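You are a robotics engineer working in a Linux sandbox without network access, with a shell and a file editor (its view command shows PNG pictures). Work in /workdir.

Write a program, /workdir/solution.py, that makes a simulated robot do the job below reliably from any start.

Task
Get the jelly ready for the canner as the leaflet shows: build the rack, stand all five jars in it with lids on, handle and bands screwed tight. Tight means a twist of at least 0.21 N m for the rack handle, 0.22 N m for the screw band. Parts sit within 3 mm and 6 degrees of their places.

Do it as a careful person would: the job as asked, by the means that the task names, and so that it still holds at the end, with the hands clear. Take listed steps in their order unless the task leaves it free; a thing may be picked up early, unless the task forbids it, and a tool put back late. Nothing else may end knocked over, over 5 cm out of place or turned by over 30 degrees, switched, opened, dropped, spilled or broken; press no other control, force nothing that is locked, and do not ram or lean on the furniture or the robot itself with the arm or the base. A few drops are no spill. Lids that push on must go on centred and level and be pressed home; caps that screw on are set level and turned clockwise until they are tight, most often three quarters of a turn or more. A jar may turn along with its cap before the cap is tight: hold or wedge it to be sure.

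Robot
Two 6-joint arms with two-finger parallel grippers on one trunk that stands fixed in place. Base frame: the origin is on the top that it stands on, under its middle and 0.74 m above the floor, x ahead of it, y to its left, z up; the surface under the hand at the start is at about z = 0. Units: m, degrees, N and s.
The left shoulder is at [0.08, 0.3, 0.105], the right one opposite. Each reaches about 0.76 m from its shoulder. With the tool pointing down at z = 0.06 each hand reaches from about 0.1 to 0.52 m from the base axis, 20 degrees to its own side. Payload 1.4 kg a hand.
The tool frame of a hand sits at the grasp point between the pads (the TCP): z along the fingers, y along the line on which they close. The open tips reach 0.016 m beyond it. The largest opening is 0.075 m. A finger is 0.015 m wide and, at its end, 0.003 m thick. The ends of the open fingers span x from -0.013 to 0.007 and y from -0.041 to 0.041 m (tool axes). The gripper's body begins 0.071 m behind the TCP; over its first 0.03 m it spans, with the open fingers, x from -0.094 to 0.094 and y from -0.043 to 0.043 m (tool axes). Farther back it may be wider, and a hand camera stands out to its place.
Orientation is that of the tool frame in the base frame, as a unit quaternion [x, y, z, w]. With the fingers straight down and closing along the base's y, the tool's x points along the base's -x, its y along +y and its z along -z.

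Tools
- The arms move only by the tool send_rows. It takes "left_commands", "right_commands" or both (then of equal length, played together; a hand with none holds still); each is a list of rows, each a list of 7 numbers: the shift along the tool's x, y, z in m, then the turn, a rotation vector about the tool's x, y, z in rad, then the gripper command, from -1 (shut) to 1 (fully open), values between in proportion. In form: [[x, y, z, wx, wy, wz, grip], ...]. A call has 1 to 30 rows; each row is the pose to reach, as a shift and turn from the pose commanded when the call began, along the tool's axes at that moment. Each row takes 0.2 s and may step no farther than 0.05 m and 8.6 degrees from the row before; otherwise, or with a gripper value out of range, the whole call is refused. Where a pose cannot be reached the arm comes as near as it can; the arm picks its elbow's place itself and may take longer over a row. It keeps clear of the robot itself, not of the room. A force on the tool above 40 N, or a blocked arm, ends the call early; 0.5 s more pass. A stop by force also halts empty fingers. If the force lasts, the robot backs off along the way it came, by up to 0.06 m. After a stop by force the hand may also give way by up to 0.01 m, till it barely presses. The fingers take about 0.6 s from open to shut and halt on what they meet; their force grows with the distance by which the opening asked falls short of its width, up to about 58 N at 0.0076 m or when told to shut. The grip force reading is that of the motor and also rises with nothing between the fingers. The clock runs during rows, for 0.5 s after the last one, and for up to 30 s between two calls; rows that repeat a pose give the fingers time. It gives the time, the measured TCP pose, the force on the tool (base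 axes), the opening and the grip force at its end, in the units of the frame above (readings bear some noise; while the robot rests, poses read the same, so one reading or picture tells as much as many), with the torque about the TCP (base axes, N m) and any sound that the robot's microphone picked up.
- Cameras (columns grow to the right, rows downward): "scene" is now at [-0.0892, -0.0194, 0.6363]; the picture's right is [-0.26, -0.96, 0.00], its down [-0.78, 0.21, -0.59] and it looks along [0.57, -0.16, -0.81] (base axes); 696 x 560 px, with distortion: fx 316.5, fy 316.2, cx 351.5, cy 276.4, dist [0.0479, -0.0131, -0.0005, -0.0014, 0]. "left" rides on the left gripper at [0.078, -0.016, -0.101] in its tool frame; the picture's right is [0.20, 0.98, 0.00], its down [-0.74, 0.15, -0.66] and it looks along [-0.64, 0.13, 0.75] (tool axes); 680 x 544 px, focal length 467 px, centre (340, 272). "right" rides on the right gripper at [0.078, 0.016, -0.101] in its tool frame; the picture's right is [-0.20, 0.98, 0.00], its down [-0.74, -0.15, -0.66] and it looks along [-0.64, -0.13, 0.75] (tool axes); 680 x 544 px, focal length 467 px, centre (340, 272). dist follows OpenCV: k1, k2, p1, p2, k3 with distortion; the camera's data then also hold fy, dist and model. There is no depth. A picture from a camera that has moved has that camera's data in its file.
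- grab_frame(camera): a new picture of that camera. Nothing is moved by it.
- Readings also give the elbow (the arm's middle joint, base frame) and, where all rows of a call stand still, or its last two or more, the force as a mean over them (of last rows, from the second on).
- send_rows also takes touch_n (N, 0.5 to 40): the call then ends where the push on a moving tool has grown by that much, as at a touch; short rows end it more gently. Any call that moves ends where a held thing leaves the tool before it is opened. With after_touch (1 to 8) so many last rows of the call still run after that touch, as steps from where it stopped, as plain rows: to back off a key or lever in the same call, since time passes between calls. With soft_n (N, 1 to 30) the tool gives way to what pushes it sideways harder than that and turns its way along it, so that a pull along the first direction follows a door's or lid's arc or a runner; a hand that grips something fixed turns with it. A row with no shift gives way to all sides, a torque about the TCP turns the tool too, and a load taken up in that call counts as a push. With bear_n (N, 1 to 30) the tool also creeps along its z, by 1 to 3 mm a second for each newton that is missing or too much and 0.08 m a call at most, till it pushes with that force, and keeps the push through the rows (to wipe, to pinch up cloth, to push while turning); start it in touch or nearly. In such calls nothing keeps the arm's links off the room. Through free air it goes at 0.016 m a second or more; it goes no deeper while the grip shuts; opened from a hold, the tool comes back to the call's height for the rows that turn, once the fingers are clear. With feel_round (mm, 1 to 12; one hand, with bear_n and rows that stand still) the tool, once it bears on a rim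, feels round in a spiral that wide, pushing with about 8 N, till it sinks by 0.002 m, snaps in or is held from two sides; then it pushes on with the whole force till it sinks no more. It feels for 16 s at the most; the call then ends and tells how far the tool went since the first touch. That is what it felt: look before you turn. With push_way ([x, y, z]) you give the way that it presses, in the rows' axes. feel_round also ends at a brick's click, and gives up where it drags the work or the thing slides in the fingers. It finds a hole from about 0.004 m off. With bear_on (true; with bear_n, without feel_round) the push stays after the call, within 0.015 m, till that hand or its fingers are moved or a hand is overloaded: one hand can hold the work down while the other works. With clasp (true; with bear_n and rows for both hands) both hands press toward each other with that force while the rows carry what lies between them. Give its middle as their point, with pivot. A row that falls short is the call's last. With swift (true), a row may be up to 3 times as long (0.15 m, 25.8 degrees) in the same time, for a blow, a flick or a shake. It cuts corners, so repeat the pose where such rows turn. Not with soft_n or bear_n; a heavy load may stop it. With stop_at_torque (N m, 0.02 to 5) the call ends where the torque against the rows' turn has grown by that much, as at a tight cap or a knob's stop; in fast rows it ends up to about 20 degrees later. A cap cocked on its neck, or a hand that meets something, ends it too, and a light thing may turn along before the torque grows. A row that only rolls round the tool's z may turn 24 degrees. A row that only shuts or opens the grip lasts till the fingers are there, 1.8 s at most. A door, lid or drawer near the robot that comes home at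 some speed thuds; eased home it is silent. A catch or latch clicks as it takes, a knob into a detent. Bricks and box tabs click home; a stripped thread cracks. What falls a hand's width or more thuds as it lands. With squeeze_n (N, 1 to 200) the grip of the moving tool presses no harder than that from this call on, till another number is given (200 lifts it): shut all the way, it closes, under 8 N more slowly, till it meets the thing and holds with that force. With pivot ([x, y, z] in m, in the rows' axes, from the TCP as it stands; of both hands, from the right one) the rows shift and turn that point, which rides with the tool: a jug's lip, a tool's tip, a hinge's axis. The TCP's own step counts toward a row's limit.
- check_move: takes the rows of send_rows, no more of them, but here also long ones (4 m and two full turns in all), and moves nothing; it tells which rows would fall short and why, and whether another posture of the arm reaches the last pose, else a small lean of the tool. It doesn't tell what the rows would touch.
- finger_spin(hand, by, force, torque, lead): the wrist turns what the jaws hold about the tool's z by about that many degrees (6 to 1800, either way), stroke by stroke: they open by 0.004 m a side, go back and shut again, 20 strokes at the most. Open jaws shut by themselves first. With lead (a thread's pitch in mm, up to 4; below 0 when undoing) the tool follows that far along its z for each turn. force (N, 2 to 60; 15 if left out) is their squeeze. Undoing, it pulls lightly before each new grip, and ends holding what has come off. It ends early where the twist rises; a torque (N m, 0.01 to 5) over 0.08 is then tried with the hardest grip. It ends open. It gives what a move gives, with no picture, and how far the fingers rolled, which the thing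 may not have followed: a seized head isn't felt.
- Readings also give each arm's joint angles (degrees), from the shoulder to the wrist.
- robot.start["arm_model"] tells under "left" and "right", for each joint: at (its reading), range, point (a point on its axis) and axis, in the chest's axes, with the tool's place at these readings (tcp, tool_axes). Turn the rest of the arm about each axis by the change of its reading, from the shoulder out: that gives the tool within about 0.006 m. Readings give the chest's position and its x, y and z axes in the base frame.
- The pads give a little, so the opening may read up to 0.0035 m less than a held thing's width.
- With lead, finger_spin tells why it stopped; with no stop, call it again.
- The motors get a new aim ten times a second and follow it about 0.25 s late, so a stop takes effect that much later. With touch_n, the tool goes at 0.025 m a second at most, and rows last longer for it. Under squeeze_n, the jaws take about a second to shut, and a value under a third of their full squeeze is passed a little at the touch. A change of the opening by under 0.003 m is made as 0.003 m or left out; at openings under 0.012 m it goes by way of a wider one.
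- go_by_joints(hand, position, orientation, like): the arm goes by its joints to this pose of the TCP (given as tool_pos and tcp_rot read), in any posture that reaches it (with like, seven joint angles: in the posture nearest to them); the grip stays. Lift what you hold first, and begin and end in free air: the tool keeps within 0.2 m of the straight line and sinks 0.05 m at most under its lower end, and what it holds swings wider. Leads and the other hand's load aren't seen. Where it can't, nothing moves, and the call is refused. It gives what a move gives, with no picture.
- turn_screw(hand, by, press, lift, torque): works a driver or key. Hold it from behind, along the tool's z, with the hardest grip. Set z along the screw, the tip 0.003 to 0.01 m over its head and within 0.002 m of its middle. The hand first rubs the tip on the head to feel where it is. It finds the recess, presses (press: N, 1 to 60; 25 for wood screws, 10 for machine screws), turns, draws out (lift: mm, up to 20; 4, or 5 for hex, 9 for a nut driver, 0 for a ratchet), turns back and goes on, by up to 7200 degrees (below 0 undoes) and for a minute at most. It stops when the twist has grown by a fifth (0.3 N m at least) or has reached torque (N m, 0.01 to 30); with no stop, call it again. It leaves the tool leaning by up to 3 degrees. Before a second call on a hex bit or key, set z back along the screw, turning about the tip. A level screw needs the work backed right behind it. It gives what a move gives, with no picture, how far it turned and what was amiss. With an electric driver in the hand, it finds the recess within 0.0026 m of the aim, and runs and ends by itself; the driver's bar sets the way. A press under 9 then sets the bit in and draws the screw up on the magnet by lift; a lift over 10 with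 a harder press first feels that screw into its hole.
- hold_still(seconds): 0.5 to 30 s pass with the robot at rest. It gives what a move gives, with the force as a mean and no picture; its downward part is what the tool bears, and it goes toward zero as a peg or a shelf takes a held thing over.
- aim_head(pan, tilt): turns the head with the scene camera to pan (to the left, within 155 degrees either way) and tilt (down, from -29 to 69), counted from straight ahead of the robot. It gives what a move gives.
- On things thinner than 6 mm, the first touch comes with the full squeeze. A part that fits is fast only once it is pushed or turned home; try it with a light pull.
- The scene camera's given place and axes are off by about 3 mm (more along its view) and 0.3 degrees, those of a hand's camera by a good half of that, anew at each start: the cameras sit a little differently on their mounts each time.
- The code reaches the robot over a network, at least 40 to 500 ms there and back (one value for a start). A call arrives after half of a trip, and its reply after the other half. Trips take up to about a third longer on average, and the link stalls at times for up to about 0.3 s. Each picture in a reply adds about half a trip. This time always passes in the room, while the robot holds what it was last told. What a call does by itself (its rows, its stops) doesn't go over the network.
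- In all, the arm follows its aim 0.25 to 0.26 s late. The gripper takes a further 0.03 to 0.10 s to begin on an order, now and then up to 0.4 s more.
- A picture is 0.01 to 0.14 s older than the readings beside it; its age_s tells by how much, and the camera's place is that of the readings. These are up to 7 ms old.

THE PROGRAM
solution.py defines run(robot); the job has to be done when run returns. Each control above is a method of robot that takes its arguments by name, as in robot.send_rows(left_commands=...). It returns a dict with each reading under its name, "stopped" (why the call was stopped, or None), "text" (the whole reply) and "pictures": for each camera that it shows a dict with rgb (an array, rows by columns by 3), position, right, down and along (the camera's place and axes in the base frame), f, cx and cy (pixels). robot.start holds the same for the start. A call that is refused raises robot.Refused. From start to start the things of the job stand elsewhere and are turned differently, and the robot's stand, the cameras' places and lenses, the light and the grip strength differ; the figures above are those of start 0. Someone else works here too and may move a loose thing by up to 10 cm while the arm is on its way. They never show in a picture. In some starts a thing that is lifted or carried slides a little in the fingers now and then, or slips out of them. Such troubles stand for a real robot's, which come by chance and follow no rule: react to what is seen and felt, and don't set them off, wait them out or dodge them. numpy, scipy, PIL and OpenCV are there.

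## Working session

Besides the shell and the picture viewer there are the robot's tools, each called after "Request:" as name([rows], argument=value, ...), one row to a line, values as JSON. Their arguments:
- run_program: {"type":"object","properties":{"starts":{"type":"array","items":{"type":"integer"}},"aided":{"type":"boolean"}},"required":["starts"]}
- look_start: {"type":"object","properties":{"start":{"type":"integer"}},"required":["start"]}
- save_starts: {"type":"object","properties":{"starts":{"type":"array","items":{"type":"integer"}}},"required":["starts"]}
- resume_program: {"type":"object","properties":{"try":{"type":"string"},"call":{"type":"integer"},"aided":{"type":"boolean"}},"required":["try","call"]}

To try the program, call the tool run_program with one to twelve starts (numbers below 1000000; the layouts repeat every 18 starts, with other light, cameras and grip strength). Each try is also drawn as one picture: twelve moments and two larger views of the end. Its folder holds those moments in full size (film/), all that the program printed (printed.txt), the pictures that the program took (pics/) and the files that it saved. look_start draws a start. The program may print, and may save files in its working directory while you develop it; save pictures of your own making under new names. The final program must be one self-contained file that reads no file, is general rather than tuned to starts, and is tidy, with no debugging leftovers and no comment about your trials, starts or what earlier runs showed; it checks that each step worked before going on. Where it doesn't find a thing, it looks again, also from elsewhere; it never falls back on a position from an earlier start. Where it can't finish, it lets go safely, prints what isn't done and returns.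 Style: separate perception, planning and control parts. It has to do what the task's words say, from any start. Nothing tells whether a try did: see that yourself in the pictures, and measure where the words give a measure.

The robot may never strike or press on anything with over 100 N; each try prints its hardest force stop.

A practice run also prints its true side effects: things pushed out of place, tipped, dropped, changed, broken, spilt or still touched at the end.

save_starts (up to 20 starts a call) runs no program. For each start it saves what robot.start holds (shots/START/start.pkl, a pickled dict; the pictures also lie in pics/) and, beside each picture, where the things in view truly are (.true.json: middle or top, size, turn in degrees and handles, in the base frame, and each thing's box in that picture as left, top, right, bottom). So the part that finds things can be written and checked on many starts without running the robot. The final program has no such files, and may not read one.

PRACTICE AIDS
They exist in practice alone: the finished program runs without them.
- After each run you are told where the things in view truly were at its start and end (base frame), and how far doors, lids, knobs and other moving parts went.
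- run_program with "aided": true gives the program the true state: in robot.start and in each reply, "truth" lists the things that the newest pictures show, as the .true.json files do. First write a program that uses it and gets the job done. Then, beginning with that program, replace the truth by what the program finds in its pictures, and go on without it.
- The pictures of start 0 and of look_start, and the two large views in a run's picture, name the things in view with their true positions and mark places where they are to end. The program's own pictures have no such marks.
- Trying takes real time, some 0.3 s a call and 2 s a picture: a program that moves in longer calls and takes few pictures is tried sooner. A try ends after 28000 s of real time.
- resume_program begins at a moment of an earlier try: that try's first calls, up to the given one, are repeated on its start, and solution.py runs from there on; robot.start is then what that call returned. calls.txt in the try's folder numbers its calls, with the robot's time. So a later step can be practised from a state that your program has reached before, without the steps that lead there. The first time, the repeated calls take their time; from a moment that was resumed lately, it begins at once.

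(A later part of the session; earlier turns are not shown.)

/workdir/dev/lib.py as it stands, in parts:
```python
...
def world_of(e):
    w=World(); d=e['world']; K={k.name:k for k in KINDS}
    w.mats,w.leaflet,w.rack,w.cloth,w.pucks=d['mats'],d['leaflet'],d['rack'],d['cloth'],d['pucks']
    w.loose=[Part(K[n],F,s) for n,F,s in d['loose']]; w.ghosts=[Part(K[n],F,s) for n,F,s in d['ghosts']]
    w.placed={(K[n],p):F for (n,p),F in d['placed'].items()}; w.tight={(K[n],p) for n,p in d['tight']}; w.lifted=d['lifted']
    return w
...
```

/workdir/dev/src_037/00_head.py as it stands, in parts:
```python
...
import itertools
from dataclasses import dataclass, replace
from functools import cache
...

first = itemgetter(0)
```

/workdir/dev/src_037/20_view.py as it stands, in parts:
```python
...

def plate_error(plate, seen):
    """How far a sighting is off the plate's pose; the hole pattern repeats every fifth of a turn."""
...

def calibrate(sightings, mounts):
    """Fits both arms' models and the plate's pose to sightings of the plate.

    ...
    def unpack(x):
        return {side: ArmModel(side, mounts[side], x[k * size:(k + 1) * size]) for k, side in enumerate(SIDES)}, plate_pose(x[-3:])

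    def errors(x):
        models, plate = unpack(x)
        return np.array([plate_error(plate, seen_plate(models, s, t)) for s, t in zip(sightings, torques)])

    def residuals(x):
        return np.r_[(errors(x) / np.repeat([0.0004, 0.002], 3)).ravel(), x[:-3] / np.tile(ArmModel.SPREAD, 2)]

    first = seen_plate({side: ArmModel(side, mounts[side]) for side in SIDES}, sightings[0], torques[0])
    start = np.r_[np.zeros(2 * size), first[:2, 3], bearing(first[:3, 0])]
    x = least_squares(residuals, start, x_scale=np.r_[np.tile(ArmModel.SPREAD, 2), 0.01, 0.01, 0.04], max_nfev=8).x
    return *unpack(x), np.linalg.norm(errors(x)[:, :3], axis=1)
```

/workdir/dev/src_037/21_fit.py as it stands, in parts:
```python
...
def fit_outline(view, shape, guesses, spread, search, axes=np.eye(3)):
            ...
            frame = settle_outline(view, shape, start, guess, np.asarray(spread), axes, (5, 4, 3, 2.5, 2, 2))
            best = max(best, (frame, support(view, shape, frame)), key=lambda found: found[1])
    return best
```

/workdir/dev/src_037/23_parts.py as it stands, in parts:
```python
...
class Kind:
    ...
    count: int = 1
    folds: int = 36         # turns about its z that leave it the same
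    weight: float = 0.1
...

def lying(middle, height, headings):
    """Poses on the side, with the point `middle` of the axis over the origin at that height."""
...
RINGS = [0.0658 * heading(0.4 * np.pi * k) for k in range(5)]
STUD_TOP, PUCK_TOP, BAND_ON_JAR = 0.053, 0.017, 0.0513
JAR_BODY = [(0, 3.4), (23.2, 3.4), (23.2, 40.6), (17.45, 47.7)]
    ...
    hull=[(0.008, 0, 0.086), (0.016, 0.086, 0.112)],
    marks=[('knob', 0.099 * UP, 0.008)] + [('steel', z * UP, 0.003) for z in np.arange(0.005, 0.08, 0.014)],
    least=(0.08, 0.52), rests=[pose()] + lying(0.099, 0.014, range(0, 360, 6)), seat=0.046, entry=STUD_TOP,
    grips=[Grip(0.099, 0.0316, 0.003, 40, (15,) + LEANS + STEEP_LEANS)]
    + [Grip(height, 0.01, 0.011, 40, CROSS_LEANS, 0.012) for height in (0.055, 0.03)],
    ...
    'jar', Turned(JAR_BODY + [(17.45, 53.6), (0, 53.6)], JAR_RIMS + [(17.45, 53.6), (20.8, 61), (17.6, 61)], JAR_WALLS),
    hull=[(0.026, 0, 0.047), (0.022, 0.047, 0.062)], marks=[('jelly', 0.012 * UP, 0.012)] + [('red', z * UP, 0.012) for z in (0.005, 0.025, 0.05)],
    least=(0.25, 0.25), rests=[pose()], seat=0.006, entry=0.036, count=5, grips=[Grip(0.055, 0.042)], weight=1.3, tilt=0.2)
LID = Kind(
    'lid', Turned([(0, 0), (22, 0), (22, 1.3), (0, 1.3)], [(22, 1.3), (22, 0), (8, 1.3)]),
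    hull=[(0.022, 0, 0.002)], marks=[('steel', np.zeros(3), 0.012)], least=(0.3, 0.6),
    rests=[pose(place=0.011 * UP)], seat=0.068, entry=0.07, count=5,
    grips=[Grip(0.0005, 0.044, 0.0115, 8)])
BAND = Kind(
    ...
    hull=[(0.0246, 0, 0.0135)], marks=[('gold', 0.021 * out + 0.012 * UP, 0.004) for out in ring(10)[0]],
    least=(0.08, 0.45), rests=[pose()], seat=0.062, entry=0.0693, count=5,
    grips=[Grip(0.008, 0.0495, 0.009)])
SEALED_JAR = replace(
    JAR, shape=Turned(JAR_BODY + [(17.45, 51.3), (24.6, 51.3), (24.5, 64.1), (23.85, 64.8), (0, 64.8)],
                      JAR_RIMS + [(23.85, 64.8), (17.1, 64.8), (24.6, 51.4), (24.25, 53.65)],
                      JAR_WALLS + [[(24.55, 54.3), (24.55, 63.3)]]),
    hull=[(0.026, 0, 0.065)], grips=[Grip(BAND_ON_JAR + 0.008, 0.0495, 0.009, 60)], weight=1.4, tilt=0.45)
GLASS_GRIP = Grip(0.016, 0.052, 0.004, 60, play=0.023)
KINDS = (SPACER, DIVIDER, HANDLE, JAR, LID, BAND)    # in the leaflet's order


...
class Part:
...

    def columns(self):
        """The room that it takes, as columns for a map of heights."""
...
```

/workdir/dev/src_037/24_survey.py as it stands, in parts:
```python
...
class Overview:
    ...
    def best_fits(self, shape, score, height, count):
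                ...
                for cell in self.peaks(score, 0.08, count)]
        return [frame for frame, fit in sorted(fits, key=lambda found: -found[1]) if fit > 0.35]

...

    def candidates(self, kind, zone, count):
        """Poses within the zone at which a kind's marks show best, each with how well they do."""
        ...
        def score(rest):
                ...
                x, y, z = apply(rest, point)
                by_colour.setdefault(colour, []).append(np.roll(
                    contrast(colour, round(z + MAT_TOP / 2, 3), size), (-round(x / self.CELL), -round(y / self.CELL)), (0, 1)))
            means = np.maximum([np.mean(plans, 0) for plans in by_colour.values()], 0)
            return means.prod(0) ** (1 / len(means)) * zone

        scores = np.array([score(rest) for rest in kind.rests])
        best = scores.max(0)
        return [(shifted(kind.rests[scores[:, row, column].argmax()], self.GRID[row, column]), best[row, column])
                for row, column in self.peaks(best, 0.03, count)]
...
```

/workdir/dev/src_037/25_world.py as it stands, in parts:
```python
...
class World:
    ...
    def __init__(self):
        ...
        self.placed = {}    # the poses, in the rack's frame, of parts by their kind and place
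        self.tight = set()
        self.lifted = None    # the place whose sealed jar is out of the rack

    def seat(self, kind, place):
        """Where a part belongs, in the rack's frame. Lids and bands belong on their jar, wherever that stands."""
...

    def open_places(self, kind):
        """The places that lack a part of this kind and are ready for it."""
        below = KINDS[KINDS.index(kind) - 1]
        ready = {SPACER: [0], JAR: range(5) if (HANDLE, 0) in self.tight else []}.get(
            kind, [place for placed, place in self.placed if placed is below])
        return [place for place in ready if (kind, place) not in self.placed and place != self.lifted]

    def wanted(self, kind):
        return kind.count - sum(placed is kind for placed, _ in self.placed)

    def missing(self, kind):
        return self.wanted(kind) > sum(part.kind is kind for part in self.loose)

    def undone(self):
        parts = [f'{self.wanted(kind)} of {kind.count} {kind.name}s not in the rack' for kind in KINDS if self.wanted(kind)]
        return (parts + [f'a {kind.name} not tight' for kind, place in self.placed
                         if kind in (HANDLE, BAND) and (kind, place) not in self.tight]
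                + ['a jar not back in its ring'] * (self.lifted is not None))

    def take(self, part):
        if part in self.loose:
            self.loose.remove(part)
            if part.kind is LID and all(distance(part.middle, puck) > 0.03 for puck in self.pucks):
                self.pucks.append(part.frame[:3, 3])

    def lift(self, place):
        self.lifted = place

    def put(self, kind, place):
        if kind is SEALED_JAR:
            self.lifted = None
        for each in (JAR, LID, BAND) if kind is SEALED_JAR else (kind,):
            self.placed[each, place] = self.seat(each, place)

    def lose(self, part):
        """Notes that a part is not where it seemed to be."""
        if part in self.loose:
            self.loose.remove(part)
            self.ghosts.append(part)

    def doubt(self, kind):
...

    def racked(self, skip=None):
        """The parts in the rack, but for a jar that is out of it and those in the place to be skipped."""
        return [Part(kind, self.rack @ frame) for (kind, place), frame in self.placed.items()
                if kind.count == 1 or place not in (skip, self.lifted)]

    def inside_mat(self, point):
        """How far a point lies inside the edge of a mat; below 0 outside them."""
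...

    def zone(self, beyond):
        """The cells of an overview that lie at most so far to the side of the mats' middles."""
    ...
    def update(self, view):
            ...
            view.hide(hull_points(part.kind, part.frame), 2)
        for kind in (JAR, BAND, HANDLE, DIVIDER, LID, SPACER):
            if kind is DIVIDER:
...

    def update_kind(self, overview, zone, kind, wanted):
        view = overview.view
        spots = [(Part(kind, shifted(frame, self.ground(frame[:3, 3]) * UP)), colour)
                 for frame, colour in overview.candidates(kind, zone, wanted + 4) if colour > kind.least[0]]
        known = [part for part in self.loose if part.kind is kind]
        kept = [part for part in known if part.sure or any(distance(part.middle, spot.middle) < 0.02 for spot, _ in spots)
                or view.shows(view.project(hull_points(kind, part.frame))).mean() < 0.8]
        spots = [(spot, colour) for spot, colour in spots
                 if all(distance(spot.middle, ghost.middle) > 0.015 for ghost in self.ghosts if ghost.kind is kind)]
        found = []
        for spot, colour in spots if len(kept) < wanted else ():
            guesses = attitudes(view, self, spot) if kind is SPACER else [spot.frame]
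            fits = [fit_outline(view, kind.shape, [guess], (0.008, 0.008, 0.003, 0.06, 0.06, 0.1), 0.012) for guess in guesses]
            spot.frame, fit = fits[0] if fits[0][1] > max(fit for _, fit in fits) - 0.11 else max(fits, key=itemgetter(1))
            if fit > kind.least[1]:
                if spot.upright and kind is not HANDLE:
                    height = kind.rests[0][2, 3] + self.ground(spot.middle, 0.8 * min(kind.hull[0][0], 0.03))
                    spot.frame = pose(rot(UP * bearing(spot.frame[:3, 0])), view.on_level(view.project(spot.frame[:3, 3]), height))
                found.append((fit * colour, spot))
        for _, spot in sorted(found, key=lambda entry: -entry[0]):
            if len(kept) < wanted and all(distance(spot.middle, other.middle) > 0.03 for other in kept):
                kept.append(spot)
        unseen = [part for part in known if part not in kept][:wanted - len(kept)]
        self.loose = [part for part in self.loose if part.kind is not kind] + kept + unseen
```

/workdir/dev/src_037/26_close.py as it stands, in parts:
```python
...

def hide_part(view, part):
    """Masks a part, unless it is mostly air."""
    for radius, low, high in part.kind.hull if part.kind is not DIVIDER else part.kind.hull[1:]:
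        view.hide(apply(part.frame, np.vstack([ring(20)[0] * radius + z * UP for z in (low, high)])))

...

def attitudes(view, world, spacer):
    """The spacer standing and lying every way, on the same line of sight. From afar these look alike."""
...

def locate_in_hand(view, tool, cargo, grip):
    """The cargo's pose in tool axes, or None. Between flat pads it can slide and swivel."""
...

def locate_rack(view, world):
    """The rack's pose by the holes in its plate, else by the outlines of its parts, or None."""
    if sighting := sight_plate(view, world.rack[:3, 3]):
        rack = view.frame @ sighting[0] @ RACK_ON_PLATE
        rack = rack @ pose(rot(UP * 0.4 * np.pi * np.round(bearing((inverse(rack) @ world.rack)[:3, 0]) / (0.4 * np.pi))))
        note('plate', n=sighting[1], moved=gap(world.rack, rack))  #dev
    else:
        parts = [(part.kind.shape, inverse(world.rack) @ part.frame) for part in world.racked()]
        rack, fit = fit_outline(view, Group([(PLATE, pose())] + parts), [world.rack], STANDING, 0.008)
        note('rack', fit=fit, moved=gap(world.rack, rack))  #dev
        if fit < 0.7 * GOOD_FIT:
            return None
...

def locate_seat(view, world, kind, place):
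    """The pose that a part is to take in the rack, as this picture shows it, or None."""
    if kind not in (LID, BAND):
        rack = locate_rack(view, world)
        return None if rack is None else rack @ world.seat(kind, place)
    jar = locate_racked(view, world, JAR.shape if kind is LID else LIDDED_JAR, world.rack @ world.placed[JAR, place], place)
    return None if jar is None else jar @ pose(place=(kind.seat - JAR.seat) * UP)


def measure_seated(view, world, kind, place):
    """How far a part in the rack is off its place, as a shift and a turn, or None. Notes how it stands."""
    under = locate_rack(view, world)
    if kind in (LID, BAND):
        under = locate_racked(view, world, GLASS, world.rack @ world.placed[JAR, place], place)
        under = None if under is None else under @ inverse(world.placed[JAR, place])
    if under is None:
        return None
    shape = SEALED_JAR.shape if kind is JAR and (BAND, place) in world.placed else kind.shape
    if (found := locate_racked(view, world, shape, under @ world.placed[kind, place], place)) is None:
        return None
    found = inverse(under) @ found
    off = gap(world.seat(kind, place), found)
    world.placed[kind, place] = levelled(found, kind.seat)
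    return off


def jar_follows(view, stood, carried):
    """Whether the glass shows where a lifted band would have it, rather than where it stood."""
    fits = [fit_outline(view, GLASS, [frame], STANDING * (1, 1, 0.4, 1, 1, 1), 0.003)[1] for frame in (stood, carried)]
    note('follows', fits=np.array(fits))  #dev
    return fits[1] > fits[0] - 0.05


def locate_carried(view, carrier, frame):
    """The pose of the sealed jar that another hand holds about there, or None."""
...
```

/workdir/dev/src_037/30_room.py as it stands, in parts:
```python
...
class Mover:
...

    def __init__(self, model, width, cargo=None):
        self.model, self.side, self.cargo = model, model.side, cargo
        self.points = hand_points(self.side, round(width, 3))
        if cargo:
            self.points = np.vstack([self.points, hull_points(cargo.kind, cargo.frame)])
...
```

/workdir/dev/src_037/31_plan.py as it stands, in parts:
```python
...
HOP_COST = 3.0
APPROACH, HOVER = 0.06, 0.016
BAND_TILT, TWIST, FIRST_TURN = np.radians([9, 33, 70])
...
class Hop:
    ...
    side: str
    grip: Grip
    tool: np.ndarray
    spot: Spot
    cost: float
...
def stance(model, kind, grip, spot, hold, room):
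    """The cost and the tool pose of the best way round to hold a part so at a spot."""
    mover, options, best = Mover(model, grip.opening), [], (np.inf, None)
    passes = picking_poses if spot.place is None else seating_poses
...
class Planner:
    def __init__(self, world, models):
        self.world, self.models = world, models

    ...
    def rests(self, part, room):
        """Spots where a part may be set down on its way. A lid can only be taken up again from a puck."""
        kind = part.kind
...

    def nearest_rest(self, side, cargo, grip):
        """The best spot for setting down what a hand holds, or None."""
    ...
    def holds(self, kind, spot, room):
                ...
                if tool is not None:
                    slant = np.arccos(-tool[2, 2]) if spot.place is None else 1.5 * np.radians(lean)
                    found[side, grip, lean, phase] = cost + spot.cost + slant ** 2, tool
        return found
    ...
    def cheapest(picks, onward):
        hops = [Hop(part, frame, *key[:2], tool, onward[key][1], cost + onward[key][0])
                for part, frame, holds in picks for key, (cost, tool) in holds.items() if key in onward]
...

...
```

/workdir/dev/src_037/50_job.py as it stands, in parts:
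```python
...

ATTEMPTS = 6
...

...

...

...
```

```bash
cd /workdir; cat > tmp/e2.py <<'E'
exec(open('/workdir/tmp/sub.py').read())
f='50_job.py'
between(f,'ATTEMPTS = 6','    def use(self','''ATTEMPTS, MOST_SETBACKS = 6, 40    # for one step in a row, and in all
FREE_RUN, MOST_RUN = np.radians([1100, 2400])    # turning of the handle: till it may get tight, and at most
RUN_DOWN = np.radians(450)    # what a band takes from the top of its thread to the lid


class Job:
    def __init__(self, robot):
        self.link, self.world = Link(robot), World()
        self.hands = {side: Hand(self.link, side, self.world) for side in SIDES}
        self.head_home = self.head = tuple(robot.start['head pan, tilt'])
        self.setbacks = 0
        self.shunned = Counter()    # extra costs of the grasps that have failed

    @property
    def planner(self):
        return Planner(self.world, {side: hand.model for side, hand in self.hands.items()}, self.shunned)

''')
between(f,'    def all_views(self','    def search(self','''    def rack_views(self):
        """Views of the rack by the nearer hand."""
        middle = self.world.rack[:3, 3]
        side = min(SIDES, key=lambda side: distance(BASES[side], middle))
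        yield from self.hand_views(side, plate_lookouts(self.hands[side].model, middle), Room(self.world.columns()))

    def all_views(self):
        """Views of the table, the likeliest to show something new first."""
        heads = self.head_views()
        for chosen, count in ((slice(1), 1), (slice(1, None), 3)):
            for hand in self.hands.values():
                hand.park()
            yield from itertools.islice(heads, count)
            for side, hand in self.hands.items():
                yield from self.hand_views(side, list(lookouts(hand.model))[chosen], Room(self.world.columns()))
        yield from self.rack_views()

''')
sub(f,'''    # Getting ready
''','''    def find_rack(self):
        """Looks afresh where the rack stands and how it is turned. Returns the view that showed it."""
        for hand in self.hands.values():
            hand.park()
        self.world.follow_plate(self.head_view())
        for view in self.rack_views():
            if locate_rack(view, self.world, wide=True) is not None:
                return view
        raise Setback("the rack doesn't show")

    # Getting ready
''')
sub(f,'''                note('survey', world=self.world)  #dev
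                return True
''','''                note('survey', world=self.world)  #dev
                return
''')
sub(f,'calibrate(sightings, mounts)','calibrate(sightings, mounts, middle)')
sub(f,'''RACK_ON_PLATE
        return True
''','''RACK_ON_PLATE
''')
between(f,'    # The steps of the leaflet',None,'''    # The steps of the leaflet

    def install(self, kind):
        """Gets one more part of a kind into the rack, by way of resting spots if need be."""
        world = self.world
        for _ in range(5):
            world.update(self.head_view())
            self.search([kind])
            if (hop := self.planner.next_hop(kind, world.open_places(kind))) is None:
                world.doubt(kind)
                raise Setback(f'no {kind.name} is within reach')
            note('HOP', kind.name, hop=hop)  #dev
            hand, hop.part.frame, place = self.use(hop.side), hop.frame, hop.spot.place
            hand.take(hop.part, hop.grip, hop.tool) if False else None
            with self.trying(kind, hop.side, hop.lean):
                hand.take(hop.part, hop.grip, hop.tool)
                hand.lift()
                if place is None:
                    hand.set_down(hop.spot)
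                else:
                    hand.put_in(place, self.planner.seat_room(kind, place))
                    return self.check_seat(hand.look(), kind, place)
        raise Setback(f'the {kind.name} gets no nearer to its place')

    @contextmanager
    def trying(self, *grasp_key):
        """Makes a grasp less likely to be chosen again if what is done with it fails."""
        try:
            yield
        except Setback:
            self.shunned[grasp_key] += 0.6
            raise

    def check_seat(self, view, kind, place):
        """Makes sure that a part sits well in the rack. One that doesn't counts as loose again."""
        world = self.world
        off = measure_seated(view, world, kind, place)
        note('SEATED', kind.name, place=place, off=off, truth=(kind, world.rack @ world.seat(kind, place)), truth2=(JAR if kind in (LID, BAND) else 'plate', world.rack @ world.seat(kind, place)))  #dev
        if (HANDLE, 0) in world.placed and kind in (DIVIDER, HANDLE):
            return
        if kind is LID if off is None else not sits_well(kind, off):
            world.unseat(kind, place)
            raise Setback(f"the {kind.name} doesn't sit well")

    def reach_for(self, kind, place):
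        """Brings a hand to a part in the rack that is to be turned.

        Returns the hand, the part, the tool's pose in its frame and the angle of a stroke."""
        part = Part(kind, self.world.rack @ self.world.placed[kind, place])
        if (turning := self.planner.turning(kind, place, part.frame)) is None:
            raise Setback(f'no room to turn the {kind.name}')
        side, tool, angle = turning
        note('TURNING', side, deg=np.degrees(angle), q=np.degrees(solve_joints(side, tool)))  #dev
        hand = self.use(side)
        hand.opening = kind.grips[0].width + TURNING_PLAY
        hold = inverse(part.frame) @ tool
        for back in (0.025, 0.01):
            hand.go(backed(part.frame @ hold, back))
            if not hand.sight(part, place):
                raise Setback(f"the {kind.name} doesn't show in its place")
        return hand, part, hold, angle

    def tighten_handle(self):
        """Screws the handle down, feeling for the twist, and bearing on the plate so that it doesn't turn along."""
        hand, part, hold, angle = self.reach_for(HANDLE, 0)
        while self.world.handle_turn < MOST_RUN:
            near_end = self.world.handle_turn + angle > FREE_RUN
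            halts = np.linspace(0, angle, int(angle / 0.18) + 2 if near_end else 3)[1:]
            self.world.handle_turn += angle
            if hand.stroke(part, hold, halts, 14 if near_end else 6):
                note('HANDLE TIGHT', total=np.degrees(self.world.handle_turn))  #dev
                self.world.tight.add((HANDLE, 0))
                hand.retreat(0.025)
                return self.check_seat(self.find_rack(), DIVIDER, 0)
            hand.sight(part, 0)
        raise Setback("the handle doesn't get tight")

    def run_down(self, place):
        """Screws a band down as far as it goes before the jar turns along."""
        hand, part, hold, angle = self.reach_for(BAND, place)
        heights = [part.frame[2, 3]]
        count = int(np.ceil(RUN_DOWN / angle))
        while len(heights) <= count or heights[-1] > heights[0] - 0.0025 and len(heights) <= 2 * count:
            hand.stroke(part, hold, [RUN_DOWN / count], 8)
            hand.sight(part, place)
            heights.append(part.frame[2, 3])
            if len(heights) > count and heights[-1] < JAR.seat + BAND_ON_JAR + 0.001:
                break
        hand.retreat(0.025)
        note('RUN DOWN', heights=1e3 * np.array(heights))  #dev
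        if heights[-1] > max(heights[0] - 0.0025, JAR.seat + BAND_ON_JAR + 0.001):
            self.world.unseat(BAND, place)
            raise Setback("the band hasn't caught its thread")
        self.world.seal(place, part.frame)

    def tighten_band(self, place):
        """Lifts a jar by its band, tightens that while the other hand holds the glass, and stands the jar back."""
        world = self.world
        jar, room = Part(SEALED_JAR, world.rack @ world.placed[JAR, place]), self.planner.seat_room(JAR, place)
        for side, lean, tool in self.planner.lifts(place)[:5]:
            if meeting := self.planner.meeting(side, inverse(tool) @ jar.frame, room):
                break
        else:
            raise Setback('the hands find no place to meet')
        note('LIFT', side, lean=lean, q=np.degrees(solve_joints(side, tool)), meet=meeting[0] @ inverse(tool) @ jar.frame)  #dev
        twister, holder = self.use(side), self.hands[opposite(side)]
        with self.trying(SEALED_JAR, side, lean):
            twister.take(jar, SEALED_JAR.grips[0], tool, (0.03,))
            world.out.add(place)
            twister.lift()
            twister.go(meeting[0])
            self.hold_glass(holder, twister, meeting[1])
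            if not wring(twister, holder):
                raise Setback("the band doesn't get tight")
            world.tight.add((BAND, place))
            self.withdraw(holder)
            twister.put_in(place, room)
        self.check_seat(twister.look(), SEALED_JAR, place)

    def hold_glass(self, holder, carrier, hold):
        """Grips the jar that the other hand carries."""
        carrier.see_cargo()
        jar = Part(SEALED_JAR, carrier.carried)
        holder.opening = GLASS_GRIP.opening
        holder.go(backed(jar.frame @ hold, APPROACH), self.room_beside(carrier))
        for back in (APPROACH / 2, 0):
            if (seen := locate_carried(holder.look(), carrier, jar.frame)) is not None:
                jar.frame = seen
            if back:
                holder.move(backed(jar.frame @ hold, back))
        holder.close_on(jar, GLASS_GRIP, jar.frame @ hold, GLASS_GRIP.squeeze)

    def room_beside(self, hand):
        return Room(self.world.columns(), hand.mover.body(hand.tool, hand.q))

    def withdraw(self, hand):
        """Takes an empty hand away from whatever it is at, and parks it."""
        if travel(hand.tool, parked(hand.side)) > 0.08:
            if hand.opening < hand.width - 0.003:
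                hand.press(0)
                hand.open(min(hand.width + 0.02, FULL_OPENING))
            hand.retreat(APPROACH)
            hand.go(parked(hand.side), self.room_beside(self.hands[opposite(hand.side)]))

    # Setbacks

    def recover(self):
        """Sets down what a hand still holds and gets both arms out of the way."""
        for hand in self.hands.values():
            if hand.cargo and hand.opening:
                hand.shut(hand.grip.squeeze)
            if hand.cargo and not hand.holds(hand.grip):
                self.world.upset.add(hand.cargo.kind)
                hand.cargo, hand.load = None, 0.0
        for hand in sorted(self.hands.values(), key=lambda hand: hand.cargo is not None):
            if hand.cargo:
                with suppress(Setback):
                    hand.lift()
                if (spot := self.planner.nearest_rest(hand.side, hand.cargo, hand.grip)) is None:
                    raise Setback(f'no room to set the {hand.cargo.kind.name} down')
                hand.set_down(spot)
            self.withdraw(hand)

    def attempt(self, step, *arguments):
        """Tries a step. Returns whether it has worked."""
        try:
            step(*arguments)
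        except Setback as setback:
            self.setbacks += 1
            print(f'Setback: {setback}.')
            note('SETBACK', str(setback), trace=True)  #dev
            return False
        return True

    def persist(self, step):
        return any(self.attempt(step) for _ in range(ATTEMPTS))

    def steps_left(self):
        """The steps that can be taken now, in the leaflet's order."""
        world = self.world
        if world.out:
            yield self.install, SEALED_JAR
        for kind in KINDS:
            for place in world.slack(kind):
                if kind is HANDLE:
                    yield self.tighten_handle,
                else:
                    yield self.tighten_band if place in world.sealed else self.run_down, place
            if world.open_places(kind):
                yield self.install, kind

    def work(self):
        self.clear_view()
        if not (self.persist(self.find_table) and self.persist(self.calibrate)):
            return
        self.attempt(self.search, KINDS)
        failures = Counter()
        while step := next((step for step in self.steps_left() if failures[step] < ATTEMPTS), None):
            if self.attempt(*step):
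                del failures[step]
                continue
            failures[step] += 1
            if self.setbacks > MOST_SETBACKS or not self.persist(self.recover):
                return
            if failures[step] % 2 == 0:
                self.attempt(self.find_rack)

    def finish(self):
        """Lets go, clears the hands and says what is left undone."""
        if self.world.rack is not None and not self.attempt(self.recover):
            for hand in self.hands.values():
                if hand.cargo:
                    self.attempt(hand.abandon)
            self.attempt(self.recover)
        undone = self.world.undone()
        print('Not done: ' + '; '.join(undone) + '.' if undone else 'The rack is built and all five jars are sealed.')


def run(robot):
    job = Job(robot)
    watch(job)  #dev
    job.attempt(job.work)
    job.finish()
''')
sub(f,"            hand.take(hop.part, hop.grip, hop.tool) if False else None\n","")

f='00_head.py'
sub(f,'from dataclasses','from collections import Counter\nfrom contextlib import contextmanager, suppress\nfrom dataclasses')

f='20_view.py'
sub(f,'def calibrate(sightings, mounts):\n    """Fits both arms\' models and the plate\'s pose to sightings of the plate.','def calibrate(sightings, mounts, middle):\n    """Fits both arms\' models and the plate\'s pose to sightings of the plate, whose middle the head has seen.')
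sub(f,'''        return {side: ArmModel(side, mounts[side], x[k * size:(k + 1) * size]) for k, side in enumerate(SIDES)}, plate_pose(x[-3:])
''','''        models = {side: ArmModel(side, mounts[side], x[k * size:(k + 1) * size]) for k, side in enumerate(SIDES)}
        return models, plate_pose(x[-3:])
''')
sub(f,'''        return np.r_[(errors(x) / np.repeat([0.0004, 0.002], 3)).ravel(), x[:-3] / np.tile(ArmModel.SPREAD, 2)]

    first = seen_plate({side: ArmModel(side, mounts[side]) for side in SIDES}, sightings[0], torques[0])
    start = np.r_[np.zeros(2 * size), first[:2, 3], bearing(first[:3, 0])]
''','''        return np.r_[(errors(x) / np.repeat([0.0004, 0.002], 3)).ravel(), x[:-3] / np.tile(ArmModel.SPREAD, 2),
                     (x[-3:-1] - middle[:2]) / 0.002]

    rough = seen_plate({side: ArmModel(side, mounts[side]) for side in SIDES}, sightings[0], torques[0])
    start = np.r_[np.zeros(2 * size), rough[:2, 3], bearing(rough[:3, 0])]
''')
E
python3 tmp/e2.py
```

```text
(no output)
```

```bash
cd /workdir; cat > tmp/e3.py <<'E'
exec(open('/workdir/tmp/sub.py').read())
f='50_job.py'
sub(f,'''        if (HANDLE, 0) in world.placed and kind in (DIVIDER, HANDLE):
            return
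        if kind is LID if off is None else not sits_well(kind, off):
''','''        clamped = kind.count == 1 and (HANDLE, 0) in world.placed
        if not clamped and not sits_well(kind, off):
''')
sub(f,'def tighten_handle(self):','def tighten_handle(self, place):')
sub(f,'self.reach_for(HANDLE, 0)','self.reach_for(HANDLE, place)')
sub(f,'self.world.tight.add((HANDLE, 0))','self.world.tight.add((HANDLE, place))')
sub(f,'self.find_rack(), DIVIDER, 0)','self.find_rack(), DIVIDER, place)')
sub(f,'hand.sight(part, 0)','hand.sight(part, place)')
between(f,'        heights = [part.frame[2, 3]]','    def tighten_band','''        count, top = int(np.ceil(RUN_DOWN / angle)), part.frame[2, 3]
        for done in range(1, 2 * count):
            hand.stroke(part, hold, [RUN_DOWN / count], 8)
            hand.sight(part, place)
            if done >= count and part.frame[2, 3] < max(top - 0.0028, JAR.seat + BAND_ON_JAR + 0.001):
                note('RUN DOWN', top=1e3 * top, now=1e3 * part.frame[2, 3], strokes=done)  #dev
                self.world.seal(place, part.frame)
                return hand.retreat(0.025)
        self.world.unseat(BAND, place)
        raise Setback("the band hasn't caught its thread")

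''')
sub(f,'''        jar, room = Part(SEALED_JAR, world.rack @ world.placed[JAR, place]), self.planner.seat_room(JAR, place)
''','''        jar = Part(SEALED_JAR, world.rack @ world.placed[SEALED_JAR, place])
        room = self.planner.seat_room(SEALED_JAR, place)
''')
sub(f,'world.out.add(place)','del world.placed[SEALED_JAR, place]')
sub(f,'world.tight.add((BAND, place))','world.tight.add((SEALED_JAR, place))')
between(f,'        world = self.world\n        if world.out:','    def work(self','''        screwing = {HANDLE: self.tighten_handle, BAND: self.run_down, SEALED_JAR: self.tighten_band}
        for kind in (SEALED_JAR, *KINDS):
            yield from ((screwing[kind], place) for place in self.world.not_tight(kind))
            if self.world.open_places(kind):
                yield self.install, kind

''')

f='23_parts.py'
sub(f,'''    folds: int = 36 ''','''    falls: tuple = ()       # further poses in which it may lie once it has been dropped
    slack: float = 0.0003   # how far off its seat's axis it may be as it goes in
    folds: int = 36 ''')
between(f,'def lying(','RINGS =','''def lying(middle, height, headings, slope=0.0):
    """Poses on the side, with the point `middle` of the axis over the origin at that height."""
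    return [pose(rot(UP * np.radians(angle)) @ rot((0, np.pi / 2 - slope, 0)), height * UP) @ pose(place=-middle * UP)
            for angle in headings]


''')
sub(f,'lying(0.099, 0.014, range(0, 360, 6)), seat=0.046, entry=STUD_TOP,','lying(KNOB, 0.0165, range(0, 360, 6), 0.085), seat=0.046, entry=STUD_TOP,')
sub(f,"('knob', 0.099 * UP, 0.008)","('knob', KNOB * UP, 0.008)")
sub(f,"Grip(0.099, 0.0316","Grip(KNOB, 0.0316")
sub(f,'STUD_TOP, PUCK_TOP, BAND_ON_JAR = 0.053, 0.017, 0.0513','STUD_TOP, PUCK_TOP, KNOB, BAND_ON_JAR = 0.053, 0.017, 0.099, 0.0513')
between(f,"    hull=[(0.026, 0, 0.047)","LID = Kind",'''    hull=[(0.026, 0, 0.047), (0.022, 0.047, 0.062)],
    marks=[('jelly', 0.012 * UP, 0.012)] + [('red', z * UP, 0.012) for z in (0.005, 0.025, 0.05)], least=(0.25, 0.25),
    rests=[pose()], falls=lying(0.031, 0.026, range(0, 360, 20)), seat=0.006, entry=0.036, count=5, slack=0.0007,
    grips=[Grip(0.055, 0.042, leans=LEANS + STEEP_LEANS)], weight=1.3, tilt=0.2)
''')
sub(f,'''    rests=[pose(place=0.011 * UP)], seat=0.068, entry=0.07, count=5,
    grips=[Grip(0.0005, 0.044, 0.0115, 8)])''','''    rests=[pose(place=0.011 * UP)], falls=[pose(place=0.002 * UP)], seat=0.068, entry=0.07, count=5, slack=0.0004,
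    grips=[Grip(0.0005, 0.044, 0.0122, 8)])''')
sub(f,'''    least=(0.08, 0.45), rests=[pose()], seat=0.062, entry=0.0693, count=5,
    grips=[Grip(0.008, 0.0495, 0.009)])''','''    least=(0.08, 0.45), rests=[pose()], seat=0.062, entry=0.0693, count=5,
    falls=[pose(rot((0, np.pi, 0)), 0.0135 * UP)] + lying(0.00675, 0.0246, range(0, 360, 20)),
    grips=[Grip(0.008, 0.0495, 0.009, leans=LEANS + (-135, -120, -90, -60, -45, 45, 60, 90, 120, 135))])''')
between(f,'SEALED_JAR = replace(','GLASS_GRIP','''SEALED_JAR = replace(
    JAR, name='sealed jar',
    shape=Turned(JAR_BODY + [(17.45, 51.3), (24.6, 51.3), (24.5, 64.1), (23.85, 64.8), (0, 64.8)],
                 JAR_RIMS + [(23.85, 64.8), (17.1, 64.8), (24.6, 51.4), (24.25, 53.65)],
                 JAR_WALLS + [[(24.55, 54.3), (24.55, 63.3)]]),
    hull=[(0.026, 0, 0.065)], marks=[('red', z * UP, 0.012) for z in (0.008, 0.03)] + [('gold', 0.058 * UP, 0.012)],
    least=(0.1, 0.25), grips=[Grip(BAND_ON_JAR + 0.008, 0.0495, 0.009, 60, LEANS + STEEP_LEANS)], weight=1.4, tilt=0.45)
''')

f='24_survey.py'
sub(f,'def candidates(self, kind, zone, count):','def candidates(self, kind, rests, zone, count):')
sub(f,'''                by_colour.setdefault(colour, []).append(np.roll(
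                    contrast(colour, round(z + MAT_TOP / 2, 3), size), (-round(x / self.CELL), -round(y / self.CELL)), (0, 1)))
''','''                plan, cells = contrast(colour, round(z + MAT_TOP / 2, 3), size), np.rint(np.divide((x, y), self.CELL))
                by_colour.setdefault(colour, []).append(np.roll(plan, -cells.astype(int), (0, 1)))
''')
sub(f,'for rest in kind.rests])','for rest in rests])')
sub(f,'shifted(kind.rests[scores','shifted(rests[scores')

f='25_world.py'
between(f,"        self.tight = set()","    def seat(self",'''        self.sealed, self.tight, self.handle_turn = set(), set(), 0.0
        self.upset = set()    # the kinds of which one has been dropped

''')
between(f,"    def open_places(self","    def lose(self",'''    def open_places(self, kind):
        """The places that lack a part of this kind and are ready for it."""
        if kind is SEALED_JAR:
            ready = self.sealed
        elif kind is JAR:
            ready = set(range(5)) - self.sealed if (HANDLE, 0) in self.placed else ()
        else:
            ready = [0] if kind is SPACER else self.places(KINDS[KINDS.index(kind) - 1])
        return [place for place in ready if (kind, place) not in self.placed]

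    def places(self, kind):
        return [place for placed, place in self.placed if placed is kind]

    def not_tight(self, kind):
        screwed = self.places(kind) if kind in (HANDLE, BAND, SEALED_JAR) else ()
        return [place for place in screwed if (kind, place) not in self.tight]

    def wanted(self, kind):
        """How many parts of a kind have yet to go into the rack."""
        total = len(self.sealed) if kind is SEALED_JAR else kind.count - len(self.sealed) * (kind.count > 1)
        return total - len(self.places(kind))

    def missing(self, kind):
        return self.wanted(kind) > sum(part.kind is kind for part in self.loose)

    def undone(self):
        kinds = (*KINDS, SEALED_JAR)
        return ([f'{self.wanted(kind)} {kind.name}(s) not in the rack' for kind in kinds if self.wanted(kind)]
                + [f'a {kind.name} not screwed tight' for kind in kinds for _ in self.not_tight(kind)])

    def in_rack(self, point):
        return distance(point, self.rack[:3, 3]) < PLATE_RADIUS

    def rests(self, kind):
        return [*kind.rests, *kind.falls] if kind in self.upset else kind.rests

    def take(self, part):
        if part in self.loose:
            self.loose.remove(part)
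            on_puck = part.kind is LID and abs(part.frame[2, 3] - PUCK_TOP - 0.002) < 0.004
            if on_puck and all(distance(part.middle, puck) > 0.03 for puck in self.pucks):
                self.pucks.append(part.frame[:3, 3])

    def put(self, kind, place):
        self.placed[kind, place] = self.seat(kind, place)

    def unseat(self, kind, place):
        """Counts a part in the rack as a loose one again."""
        self.loose.append(Part(kind, self.rack @ self.placed.pop((kind, place)), sure=True))
        self.upset.add(kind)

    def seal(self, place, band):
        """Counts a jar, its lid and its band, which has this pose, as one thing from now on."""
        for kind in (JAR, LID, BAND):
            del self.placed[kind, place]
        self.sealed.add(place)
        self.placed[SEALED_JAR, place] = levelled(inverse(self.rack) @ band, JAR.seat)

''')
between(f,"    def racked(self","    def inside_mat",'''    def racked(self, skip=None):
        """The parts in the rack, but for those in the place to be skipped."""
        return [Part(kind, self.rack @ frame) for (kind, place), frame in self.placed.items()
                if kind.count == 1 or place != skip]

''')
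sub(f,'''    def zone(self, beyond):''','''    def follow_plate(self, view):
        """Notes the rack's new place if a picture shows that it has been shifted."""
        for plate in Overview(view).find_plate():
            if 0.015 < distance(plate[:3, 3], self.rack[:3, 3]) < 0.13:
                self.rack = pose(self.rack[:3, :3], plate[:3, 3] * (1, 1, 0))

    def zone(self, beyond):''')
sub(f,'for kind in (JAR, BAND, HANDLE, DIVIDER, LID, SPACER):','for kind in (SEALED_JAR, JAR, BAND, HANDLE, DIVIDER, LID, SPACER):')
between(f,"    def update_kind(self",None,'''    def update_kind(self, overview, zone, kind, wanted):
        view = overview.view
        spots = [(Part(kind, shifted(frame, self.ground(frame[:3, 3]) * UP)), colour)
                 for frame, colour in overview.candidates(kind, self.rests(kind), zone, wanted + 4)
                 if colour > kind.least[0]]
        known = [part for part in self.loose if part.kind is kind]
        kept = [part for part in known if part.sure or part.near([spot for spot, _ in spots], 0.02)
                or view.shows(view.project(hull_points(kind, part.frame))).mean() < 0.8]
        ghosts = [ghost for ghost in self.ghosts if ghost.kind is kind]
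        found = [(self.refine(view, spot) * colour, spot) for spot, colour in spots
                 if len(kept) < wanted and not spot.near(ghosts, 0.015)]
        for merit, spot in sorted(found, key=first, reverse=True):
            if merit and len(kept) < wanted and not spot.near(kept, 0.03):
                kept.append(spot)
        unseen = [part for part in known if part not in kept][:wanted - len(kept)]
        self.loose = [part for part in self.loose if part.kind is not kind] + kept + unseen

    def refine(self, view, part):
        """Fits a part that shows by its colours to the picture's edges. Returns how well it fits, or 0."""
        kind, spread = part.kind, (0.008, 0.008, 0.003, 0.06, 0.06, 0.1)
        guesses = attitudes(view, self, part) if kind is SPACER or kind in self.upset else [part.frame]
        fits = [fit_outline(view, kind.shape, [guess], spread, 0.012) for guess in guesses]
        part.frame, fit = max([(fits[0][0], fits[0][1] + 0.11)] + fits, key=second)
        if part.upright and kind is not HANDLE:
            height = kind.rests[0][2, 3] + self.ground(part.middle, 0.8 * min(kind.hull[0][0], 0.03))
            foot = view.on_level(view.project(part.frame[:3, 3]), height)
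            part.frame = pose(rot(UP * bearing(part.frame[:3, 0])), foot)
        fit = min(fit, max(map(second, fits)))
        return fit * (fit > kind.least[1])


''')
sub('00_head.py','first = itemgetter(0)','first, second = itemgetter(0), itemgetter(1)')
sub('23_parts.py','''    def columns(self):''','''    def near(self, others, reach):
        return any(distance(self.middle, other.middle) < reach for other in others)

    def columns(self):''')
sub('21_fit.py','key=lambda found: found[1])','key=second)')
sub('24_survey.py','sorted(fits, key=lambda found: -found[1])','sorted(fits, key=second, reverse=True)')

f='26_close.py'
sub(f,'''        view.hide(apply(part.frame, np.vstack([ring(20)[0] * radius + z * UP for z in (low, high)])))''',
'''        view.hide(apply(part.frame, np.vstack([ring(20)[0] * (radius + spare) + z * UP for z in (low, high + spare)])))''')
sub(f,'def hide_part(view, part):','def hide_part(view, part, spare=0.0):')
sub(f,'            hide_part(view, part)','            hide_part(view, part, 0.001)')
between(f,'def attitudes(','def locate_in_hand','''def attitudes(view, world, part):
    """A part in every way that it may stand or lie, on the same line of sight. From afar these look alike."""
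    kind, axis = part.kind, part.frame[:3, 2]
    if kind in (DIVIDER, HANDLE):
        return [part.frame]
    poses = []
    for rest in world.rests(kind):
        way = rest[:3, 2] * (-1 if kind is SPACER and rest[:3, 2] @ axis < 0 else 1)
        turn = Rotation.align_vectors([way], [axis])[0].as_matrix() @ part.frame[:3, :3]
        middle = view.on_level(view.project(part.middle), Part(kind, rest).middle[2] + world.ground(part.middle))
        poses.append(pose(turn, middle - kind.hull[-1][2] / 2 * way))
    return poses


def handle_poses(world, handle):
    """A lying handle swung a little about its knob, with either end on whatever is under it."""
    knob, axis = apply(handle.frame, KNOB * UP), handle.frame[:3, 2]
    knob[2] = world.ground(knob) + 0.0165
    for swing in (0, -0.08, 0.08, -0.16, 0.16, -0.26, 0.26):
        foot = knob * (1, 1, 0) - KNOB * heading(bearing(axis) + swing)
        way = unit(knob - foot - (world.ground(foot) + 0.008) * UP)
        yield pose(rot(np.cross(axis, way)) @ handle.frame[:3, :3], knob - KNOB * way)


def resting_poses(world, part):
    """How a part that is about there may rest. A jar or a band may stand aslant over a mat's edge."""
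    radius, point = part.kind.hull[0][0], part.frame[:3, 3]
    if part.kind is HANDLE and not part.upright:
        return [part.frame, *handle_poses(world, part)]
    if part.frame[2, 2] < 0.7 or part.kind not in (JAR, BAND) or abs(world.inside_mat(point)) > radius + 0.012:
        return [part.frame]
    inward = unit([world.inside_mat(point + 0.001 * axis) - world.inside_mat(point) for axis in np.eye(3)])
    turn = levelled(part.frame)[:3, :3]
    return [part.frame] + [pose(rot(slope * np.cross(inward, UP)) @ turn, point * (1, 1, 0) + height * UP)
                           for slope, height in ((0, 0), (0, MAT_TOP), (0.17, 0.004), (0.28, 0.0065))]


def locate(view, world, part, search):
    """The pose of a part that lies within `search` of where it is thought to, or None."""
    hide_nearer(view, [other for other in world.loose + world.racked() if other is not part], part.middle)
    shape, spread = part.kind.shape, (search / 2, search / 2, 0.003, 0.04, 0.04, 0.15)
    frame, fit = fit_outline(view, shape, resting_poses(world, part), spread, search)
    if part.kind is SPACER or part.kind in world.upset:
        other, other_fit = fit_outline(view, shape, attitudes(view, world, part), spread, search)
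        frame, fit = (other, other_fit) if other_fit > fit + 0.03 else (frame, fit)
    note('locate', part.kind.name, fit=fit, at=frame, moved=gap(part.frame, frame), truth=(part.kind, frame))  #dev
    if fit < GOOD_FIT:
        return None
    return levelled(frame) if abs(frame[2, 2]) > 0.998 else frame


''')
sub(f,'''def locate_rack(view, world):
    """The rack's pose by the holes in its plate, else by the outlines of its parts, or None."""''','''def locate_rack(view, world, wide=False):
    """The rack's pose by the holes in its plate, else by the outlines of its parts, or None."""''')
sub(f,'''        rack = rack @ pose(rot(UP * 0.4 * np.pi * np.round(bearing((inverse(rack) @ world.rack)[:3, 0]) / (0.4 * np.pi))))
''','''        rack = rack @ fifths(rack, world.rack)
''')
sub(f,'''        rack, fit = fit_outline(view, Group([(PLATE, pose())] + parts), [world.rack], STANDING, 0.008)
''','''        guesses = [world.rack @ pose(rot(UP * angle)) for angle in (np.linspace(-0.6, 0.6, 13) if wide else [0])]
        rack, fit = fit_outline(view, Group([(PLATE, pose())] + parts), guesses, STANDING, 0.015 if wide else 0.008)
''')
sub(f,'if fit < 0.7 * GOOD_FIT:','if fit < (1 if wide else 0.7) * GOOD_FIT:')
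between(f,'def locate_seat','def locate_carried','''def locate_seat(view, world, kind, place):
    """The pose that a part is to take in the rack, as this picture shows it, or None."""
    if kind not in (LID, BAND):
        rack = locate_rack(view, world)
        return None if rack is None else rack @ world.seat(kind, place)
    shape = JAR.shape if kind is LID else LIDDED_JAR
    if (jar := locate_racked(view, world, shape, world.rack @ world.placed[JAR, place], place)) is None:
        return None
    world.placed[JAR, place] = levelled(inverse(world.rack) @ jar, JAR.seat)
    return jar @ pose(place=(kind.seat - JAR.seat) * UP)


def measure_seated(view, world, kind, place):
    """How far a part in the rack is off its place, as a shift and a turn, or None. Notes how it stands."""
    rack = world.rack if kind in (LID, BAND) else locate_rack(view, world)
    found = None if rack is None else locate_racked(view, world, kind.shape, rack @ world.placed[kind, place], place)
    if found is None:
        return None
    found = inverse(rack) @ found
    world.placed[kind, place] = levelled(found, kind.seat)
    return gap(world.seat(kind, place), found)


def sits_well(kind, off):
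    """Judges what `measure_seated` gives. All but a lid were felt to go home, even if they don't show."""
    if off is None:
        return kind is not LID
    turned_off = kind is DIVIDER and abs(off[5]) > 0.05
    return np.hypot(off[0], off[1]) < (0.003 if kind is LID else 0.005) and off[2] < 0.004 and not turned_off


''')
f='20_view.py'
between(f,'def plate_error','def calibrate','''def fifths(a, b):
    """The turn, by whole fifths, that brings one pose of the plate nearest to another. Its holes repeat so."""
    return pose(rot(UP * 0.4 * np.pi * np.round(bearing((inverse(a) @ b)[:3, 0]) / (0.4 * np.pi))))


''')
sub(f,'''        return np.array([plate_error(plate, seen_plate(models, s, t)) for s, t in zip(sightings, torques)])''',
'''        seen = [seen_plate(models, sighting, torque) for sighting, torque in zip(sightings, torques)]
        return np.array([gap(plate @ fifths(plate, each), each) for each in seen])''')

f='30_room.py'
sub(f,'''    def __init__(self, model, width, cargo=None):
        self.model, self.side, self.cargo = model, model.side, cargo
        self.points = hand_points(self.side, round(width, 3))
''','''    def __init__(self, model, width, cargo=None, looking=False):
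        """If it is looking, the line from its camera to the fingers has to be free, too."""
        self.model, self.side, self.cargo = model, model.side, cargo
        self.points = hand_points(self.side, round(width, 3))
        if looking:
            self.points = np.vstack([self.points, np.linspace(model.mount[:3, 3], (0, 0, 0.03), 21)[1:13]])
''')
f='31_plan.py'
sub(f,'APPROACH, HOVER = 0.06, 0.016','APPROACH, HOVER, TURNING_PLAY = 0.06, 0.016, 0.01')
sub(f,'''    grip: Grip
    tool''','''    grip: Grip
    lean: float
    tool''')
sub(f,'Mover(model, grip.opening), [], (np.inf, None)','Mover(model, grip.opening, looking=True), [], (np.inf, None)')
sub(f,'''    def __init__(self, world, models):
        self.world, self.models = world, models''','''    def __init__(self, world, models, shunned):
        self.world, self.models, self.shunned = world, models, shunned''')
sub(f,'''                    slant = np.arccos(-tool[2, 2]) if spot.place is None else 1.5 * np.radians(lean)
                    found[side, grip, lean, phase] = cost + spot.cost + slant ** 2, tool''','''                    slant = np.arccos(min(-tool[2, 2], 1)) if spot.place is None else 1.5 * np.radians(lean)
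                    found[side, grip, lean, phase] = cost + spot.cost + slant ** 2 + self.shunned[kind, side, lean], tool''')
sub(f,'Hop(part, frame, *key[:2], tool','Hop(part, frame, *key[:3], tool')
between(f,'''        """Spots where a part may be set down on its way.''','    def nearest_rest','''        """Spots where a part may be set down on its way. A lid is best taken up again from a puck."""
        kind = part.kind
        if kind is LID:
            spots = [Spot(pose(place=puck * (1, 1, 0) + (PUCK_TOP + 0.002) * UP)) for puck in self.world.pucks
                     if all(distance(puck, other.middle) > 0.045 for other in self.world.loose if other is not part)]
            return spots + [Spot(shifted(LID.falls[0], point), cost=6) for point in self.free_points(room, 0.022, 4)]
        spots = [Spot(pose(place=point), cost=2 * (kind is HANDLE))
                 for point in self.free_points(room, kind.hull[0][0], 14)]
        if kind in (SPACER, HANDLE) or kind is BAND and BAND in self.world.upset:
            half = kind.hull[-1][2] / 2
            spots += [Spot(shifted(rest, point), cost=1 + 4 * (kind is BAND))
                      for point in self.free_points(room, max(half, kind.hull[0][0]) + 0.01, 5)
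                      for rest in lying(half, kind.hull[-1][0], range(0, 360, 45))]
        return spots

''')
between(f,'''            mover = Mover(self.models[side], kind.grips[0].width + 0.01)''','    def meeting(','''            mover, looker = (Mover(self.models[side], grip.width + TURNING_PLAY, None, looking) for looking in (0, 1))
            tools = [turned(frame @ grasp(grip, lean), frame, -k * step) for k in range(36)]
            crowding = np.array([mover.crowding(tool, room, 0.07)[0] for tool in tools])
            for start, tool in enumerate(tools):
                at_start = max(looker.crowding(backed(tool, back), room, 0.07)[0] for back in (0.01, 0.025))
                for count in range(3, 19 if kind is HANDLE else 10):
                    if (worst := max(at_start, np.roll(crowding, -start)[:count + 1].max())) >= len(CROWDING_COSTS):
                        break
                    middle = tools[(start + count // 2) % 36]
                    cost = (25 / count + CROWDING_COSTS[int(worst)] + 2 * np.radians(lean) ** 2
                            + strain(solve_joints(side, middle), middle))
                    options.append((cost, side, tool, count * step))
        return min(options, key=first)[1:] if options else None

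    def lifts(self, place):
        """The arms, leans and tool poses that can take a sealed jar out of its ring, the best first."""
        spot = Spot(self.world.rack @ self.world.placed[SEALED_JAR, place], place)
        holds = self.holds(SEALED_JAR, spot, self.seat_room(SEALED_JAR, place))
        return [(side, lean, tool) for (side, _, lean, _), (_, tool) in sorted(holds.items(), key=lambda h: h[1][0])]

''')
sub(f,'room, options, step = self.seat_room(kind, place), [], np.pi / 18','room, grip, options, step = self.seat_room(kind, place), kind.grips[0], [], np.pi / 18')
between(f,'''        other = opposite(side)
        twister''',None,'''        other, width = opposite(side), SEALED_JAR.grips[0].width + TURNING_PLAY
        twister, bare = Mover(self.models[side], width, Part(SEALED_JAR, held)), Mover(self.models[side], width)
        holder, best = Mover(self.models[other], FULL_OPENING), (0.012, None)
        for z, tilt, x, y in itertools.product((0.08, 0.11, 0.14), (35, 50), (0.2, 0.16, 0.24, 0.28),
                                               (0.06, 0.12, 0, -0.06)):
            foot = np.array([x, np.sign(BASES[side][1]) * y, z])
            toward = bearing(foot - BASES[other])
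            jar = pose(rot(np.radians(tilt) * heading(toward + np.pi / 2)), foot)
            for lean in (85, 70):
                hold = jar @ grasp(GLASS_GRIP, lean + tilt, np.degrees(toward))
                crowding, q = holder.crowding(hold, room, 0.15)
                if crowding or holder.crowding(backed(hold, APPROACH), room, 0.1)[0]:
                    continue
                body = cKDTree(holder.body(hold, q))
                for spin in np.radians(range(0, 360, 20)):
                    tools = [turned(jar @ inverse(held), jar, spin - angle) for angle in (0, TWIST / 2, TWIST)]
                    states = [twister.crowding(tool, room, 0.1) for tool in tools]
                    if not any(crowding for crowding, _ in states):
                        arms = np.vstack([bare.body(tool, q) for tool, (_, q) in zip(tools, states)])
                        between = min(body.query(arms, distance_upper_bound=0.04)[0].min(), 0.04)
                        best = max(best, (between, (tools[0], inverse(tools[0] @ held) @ hold)), key=first)
            if best[0] > 0.026:
                break
        return best[1]


''')
sub('/workdir/dev/watch.py',"TRUE_NAMES = {'jar': 'jelly'}","TRUE_NAMES = {'jar': 'jelly', 'sealed jar': 'jelly'}")
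sub('/workdir/dev/watch.py',"lifted=w.lifted)","sealed=set(w.sealed), upset={k.name for k in w.upset})")
sub('/workdir/dev/lib.py',"K={k.name:k for k in KINDS}","K={k.name:k for k in KINDS+(SEALED_JAR,)}")
sub('/workdir/dev/lib.py',"w.lifted=d['lifted']","w.sealed=d.get('sealed',set()); w.upset={K[n] for n in d.get('upset',())}")
E
python3 tmp/e3.py && dev/build.sh && python3 dev/lint.py
```

```text
unused globals ['wrap', 'GLASS']
unused local picking_poses {'kind'}
unused local outline {'eye'}
long lines [564, 579, 965, 989, 1012, 1244, 1367, 1390, 1519, 1545, 1587, 2553, 2556, 2558, 2559, 2560, 2561, 2562, 2565, 2571, 2572, 2583, 2584, 2594]
```

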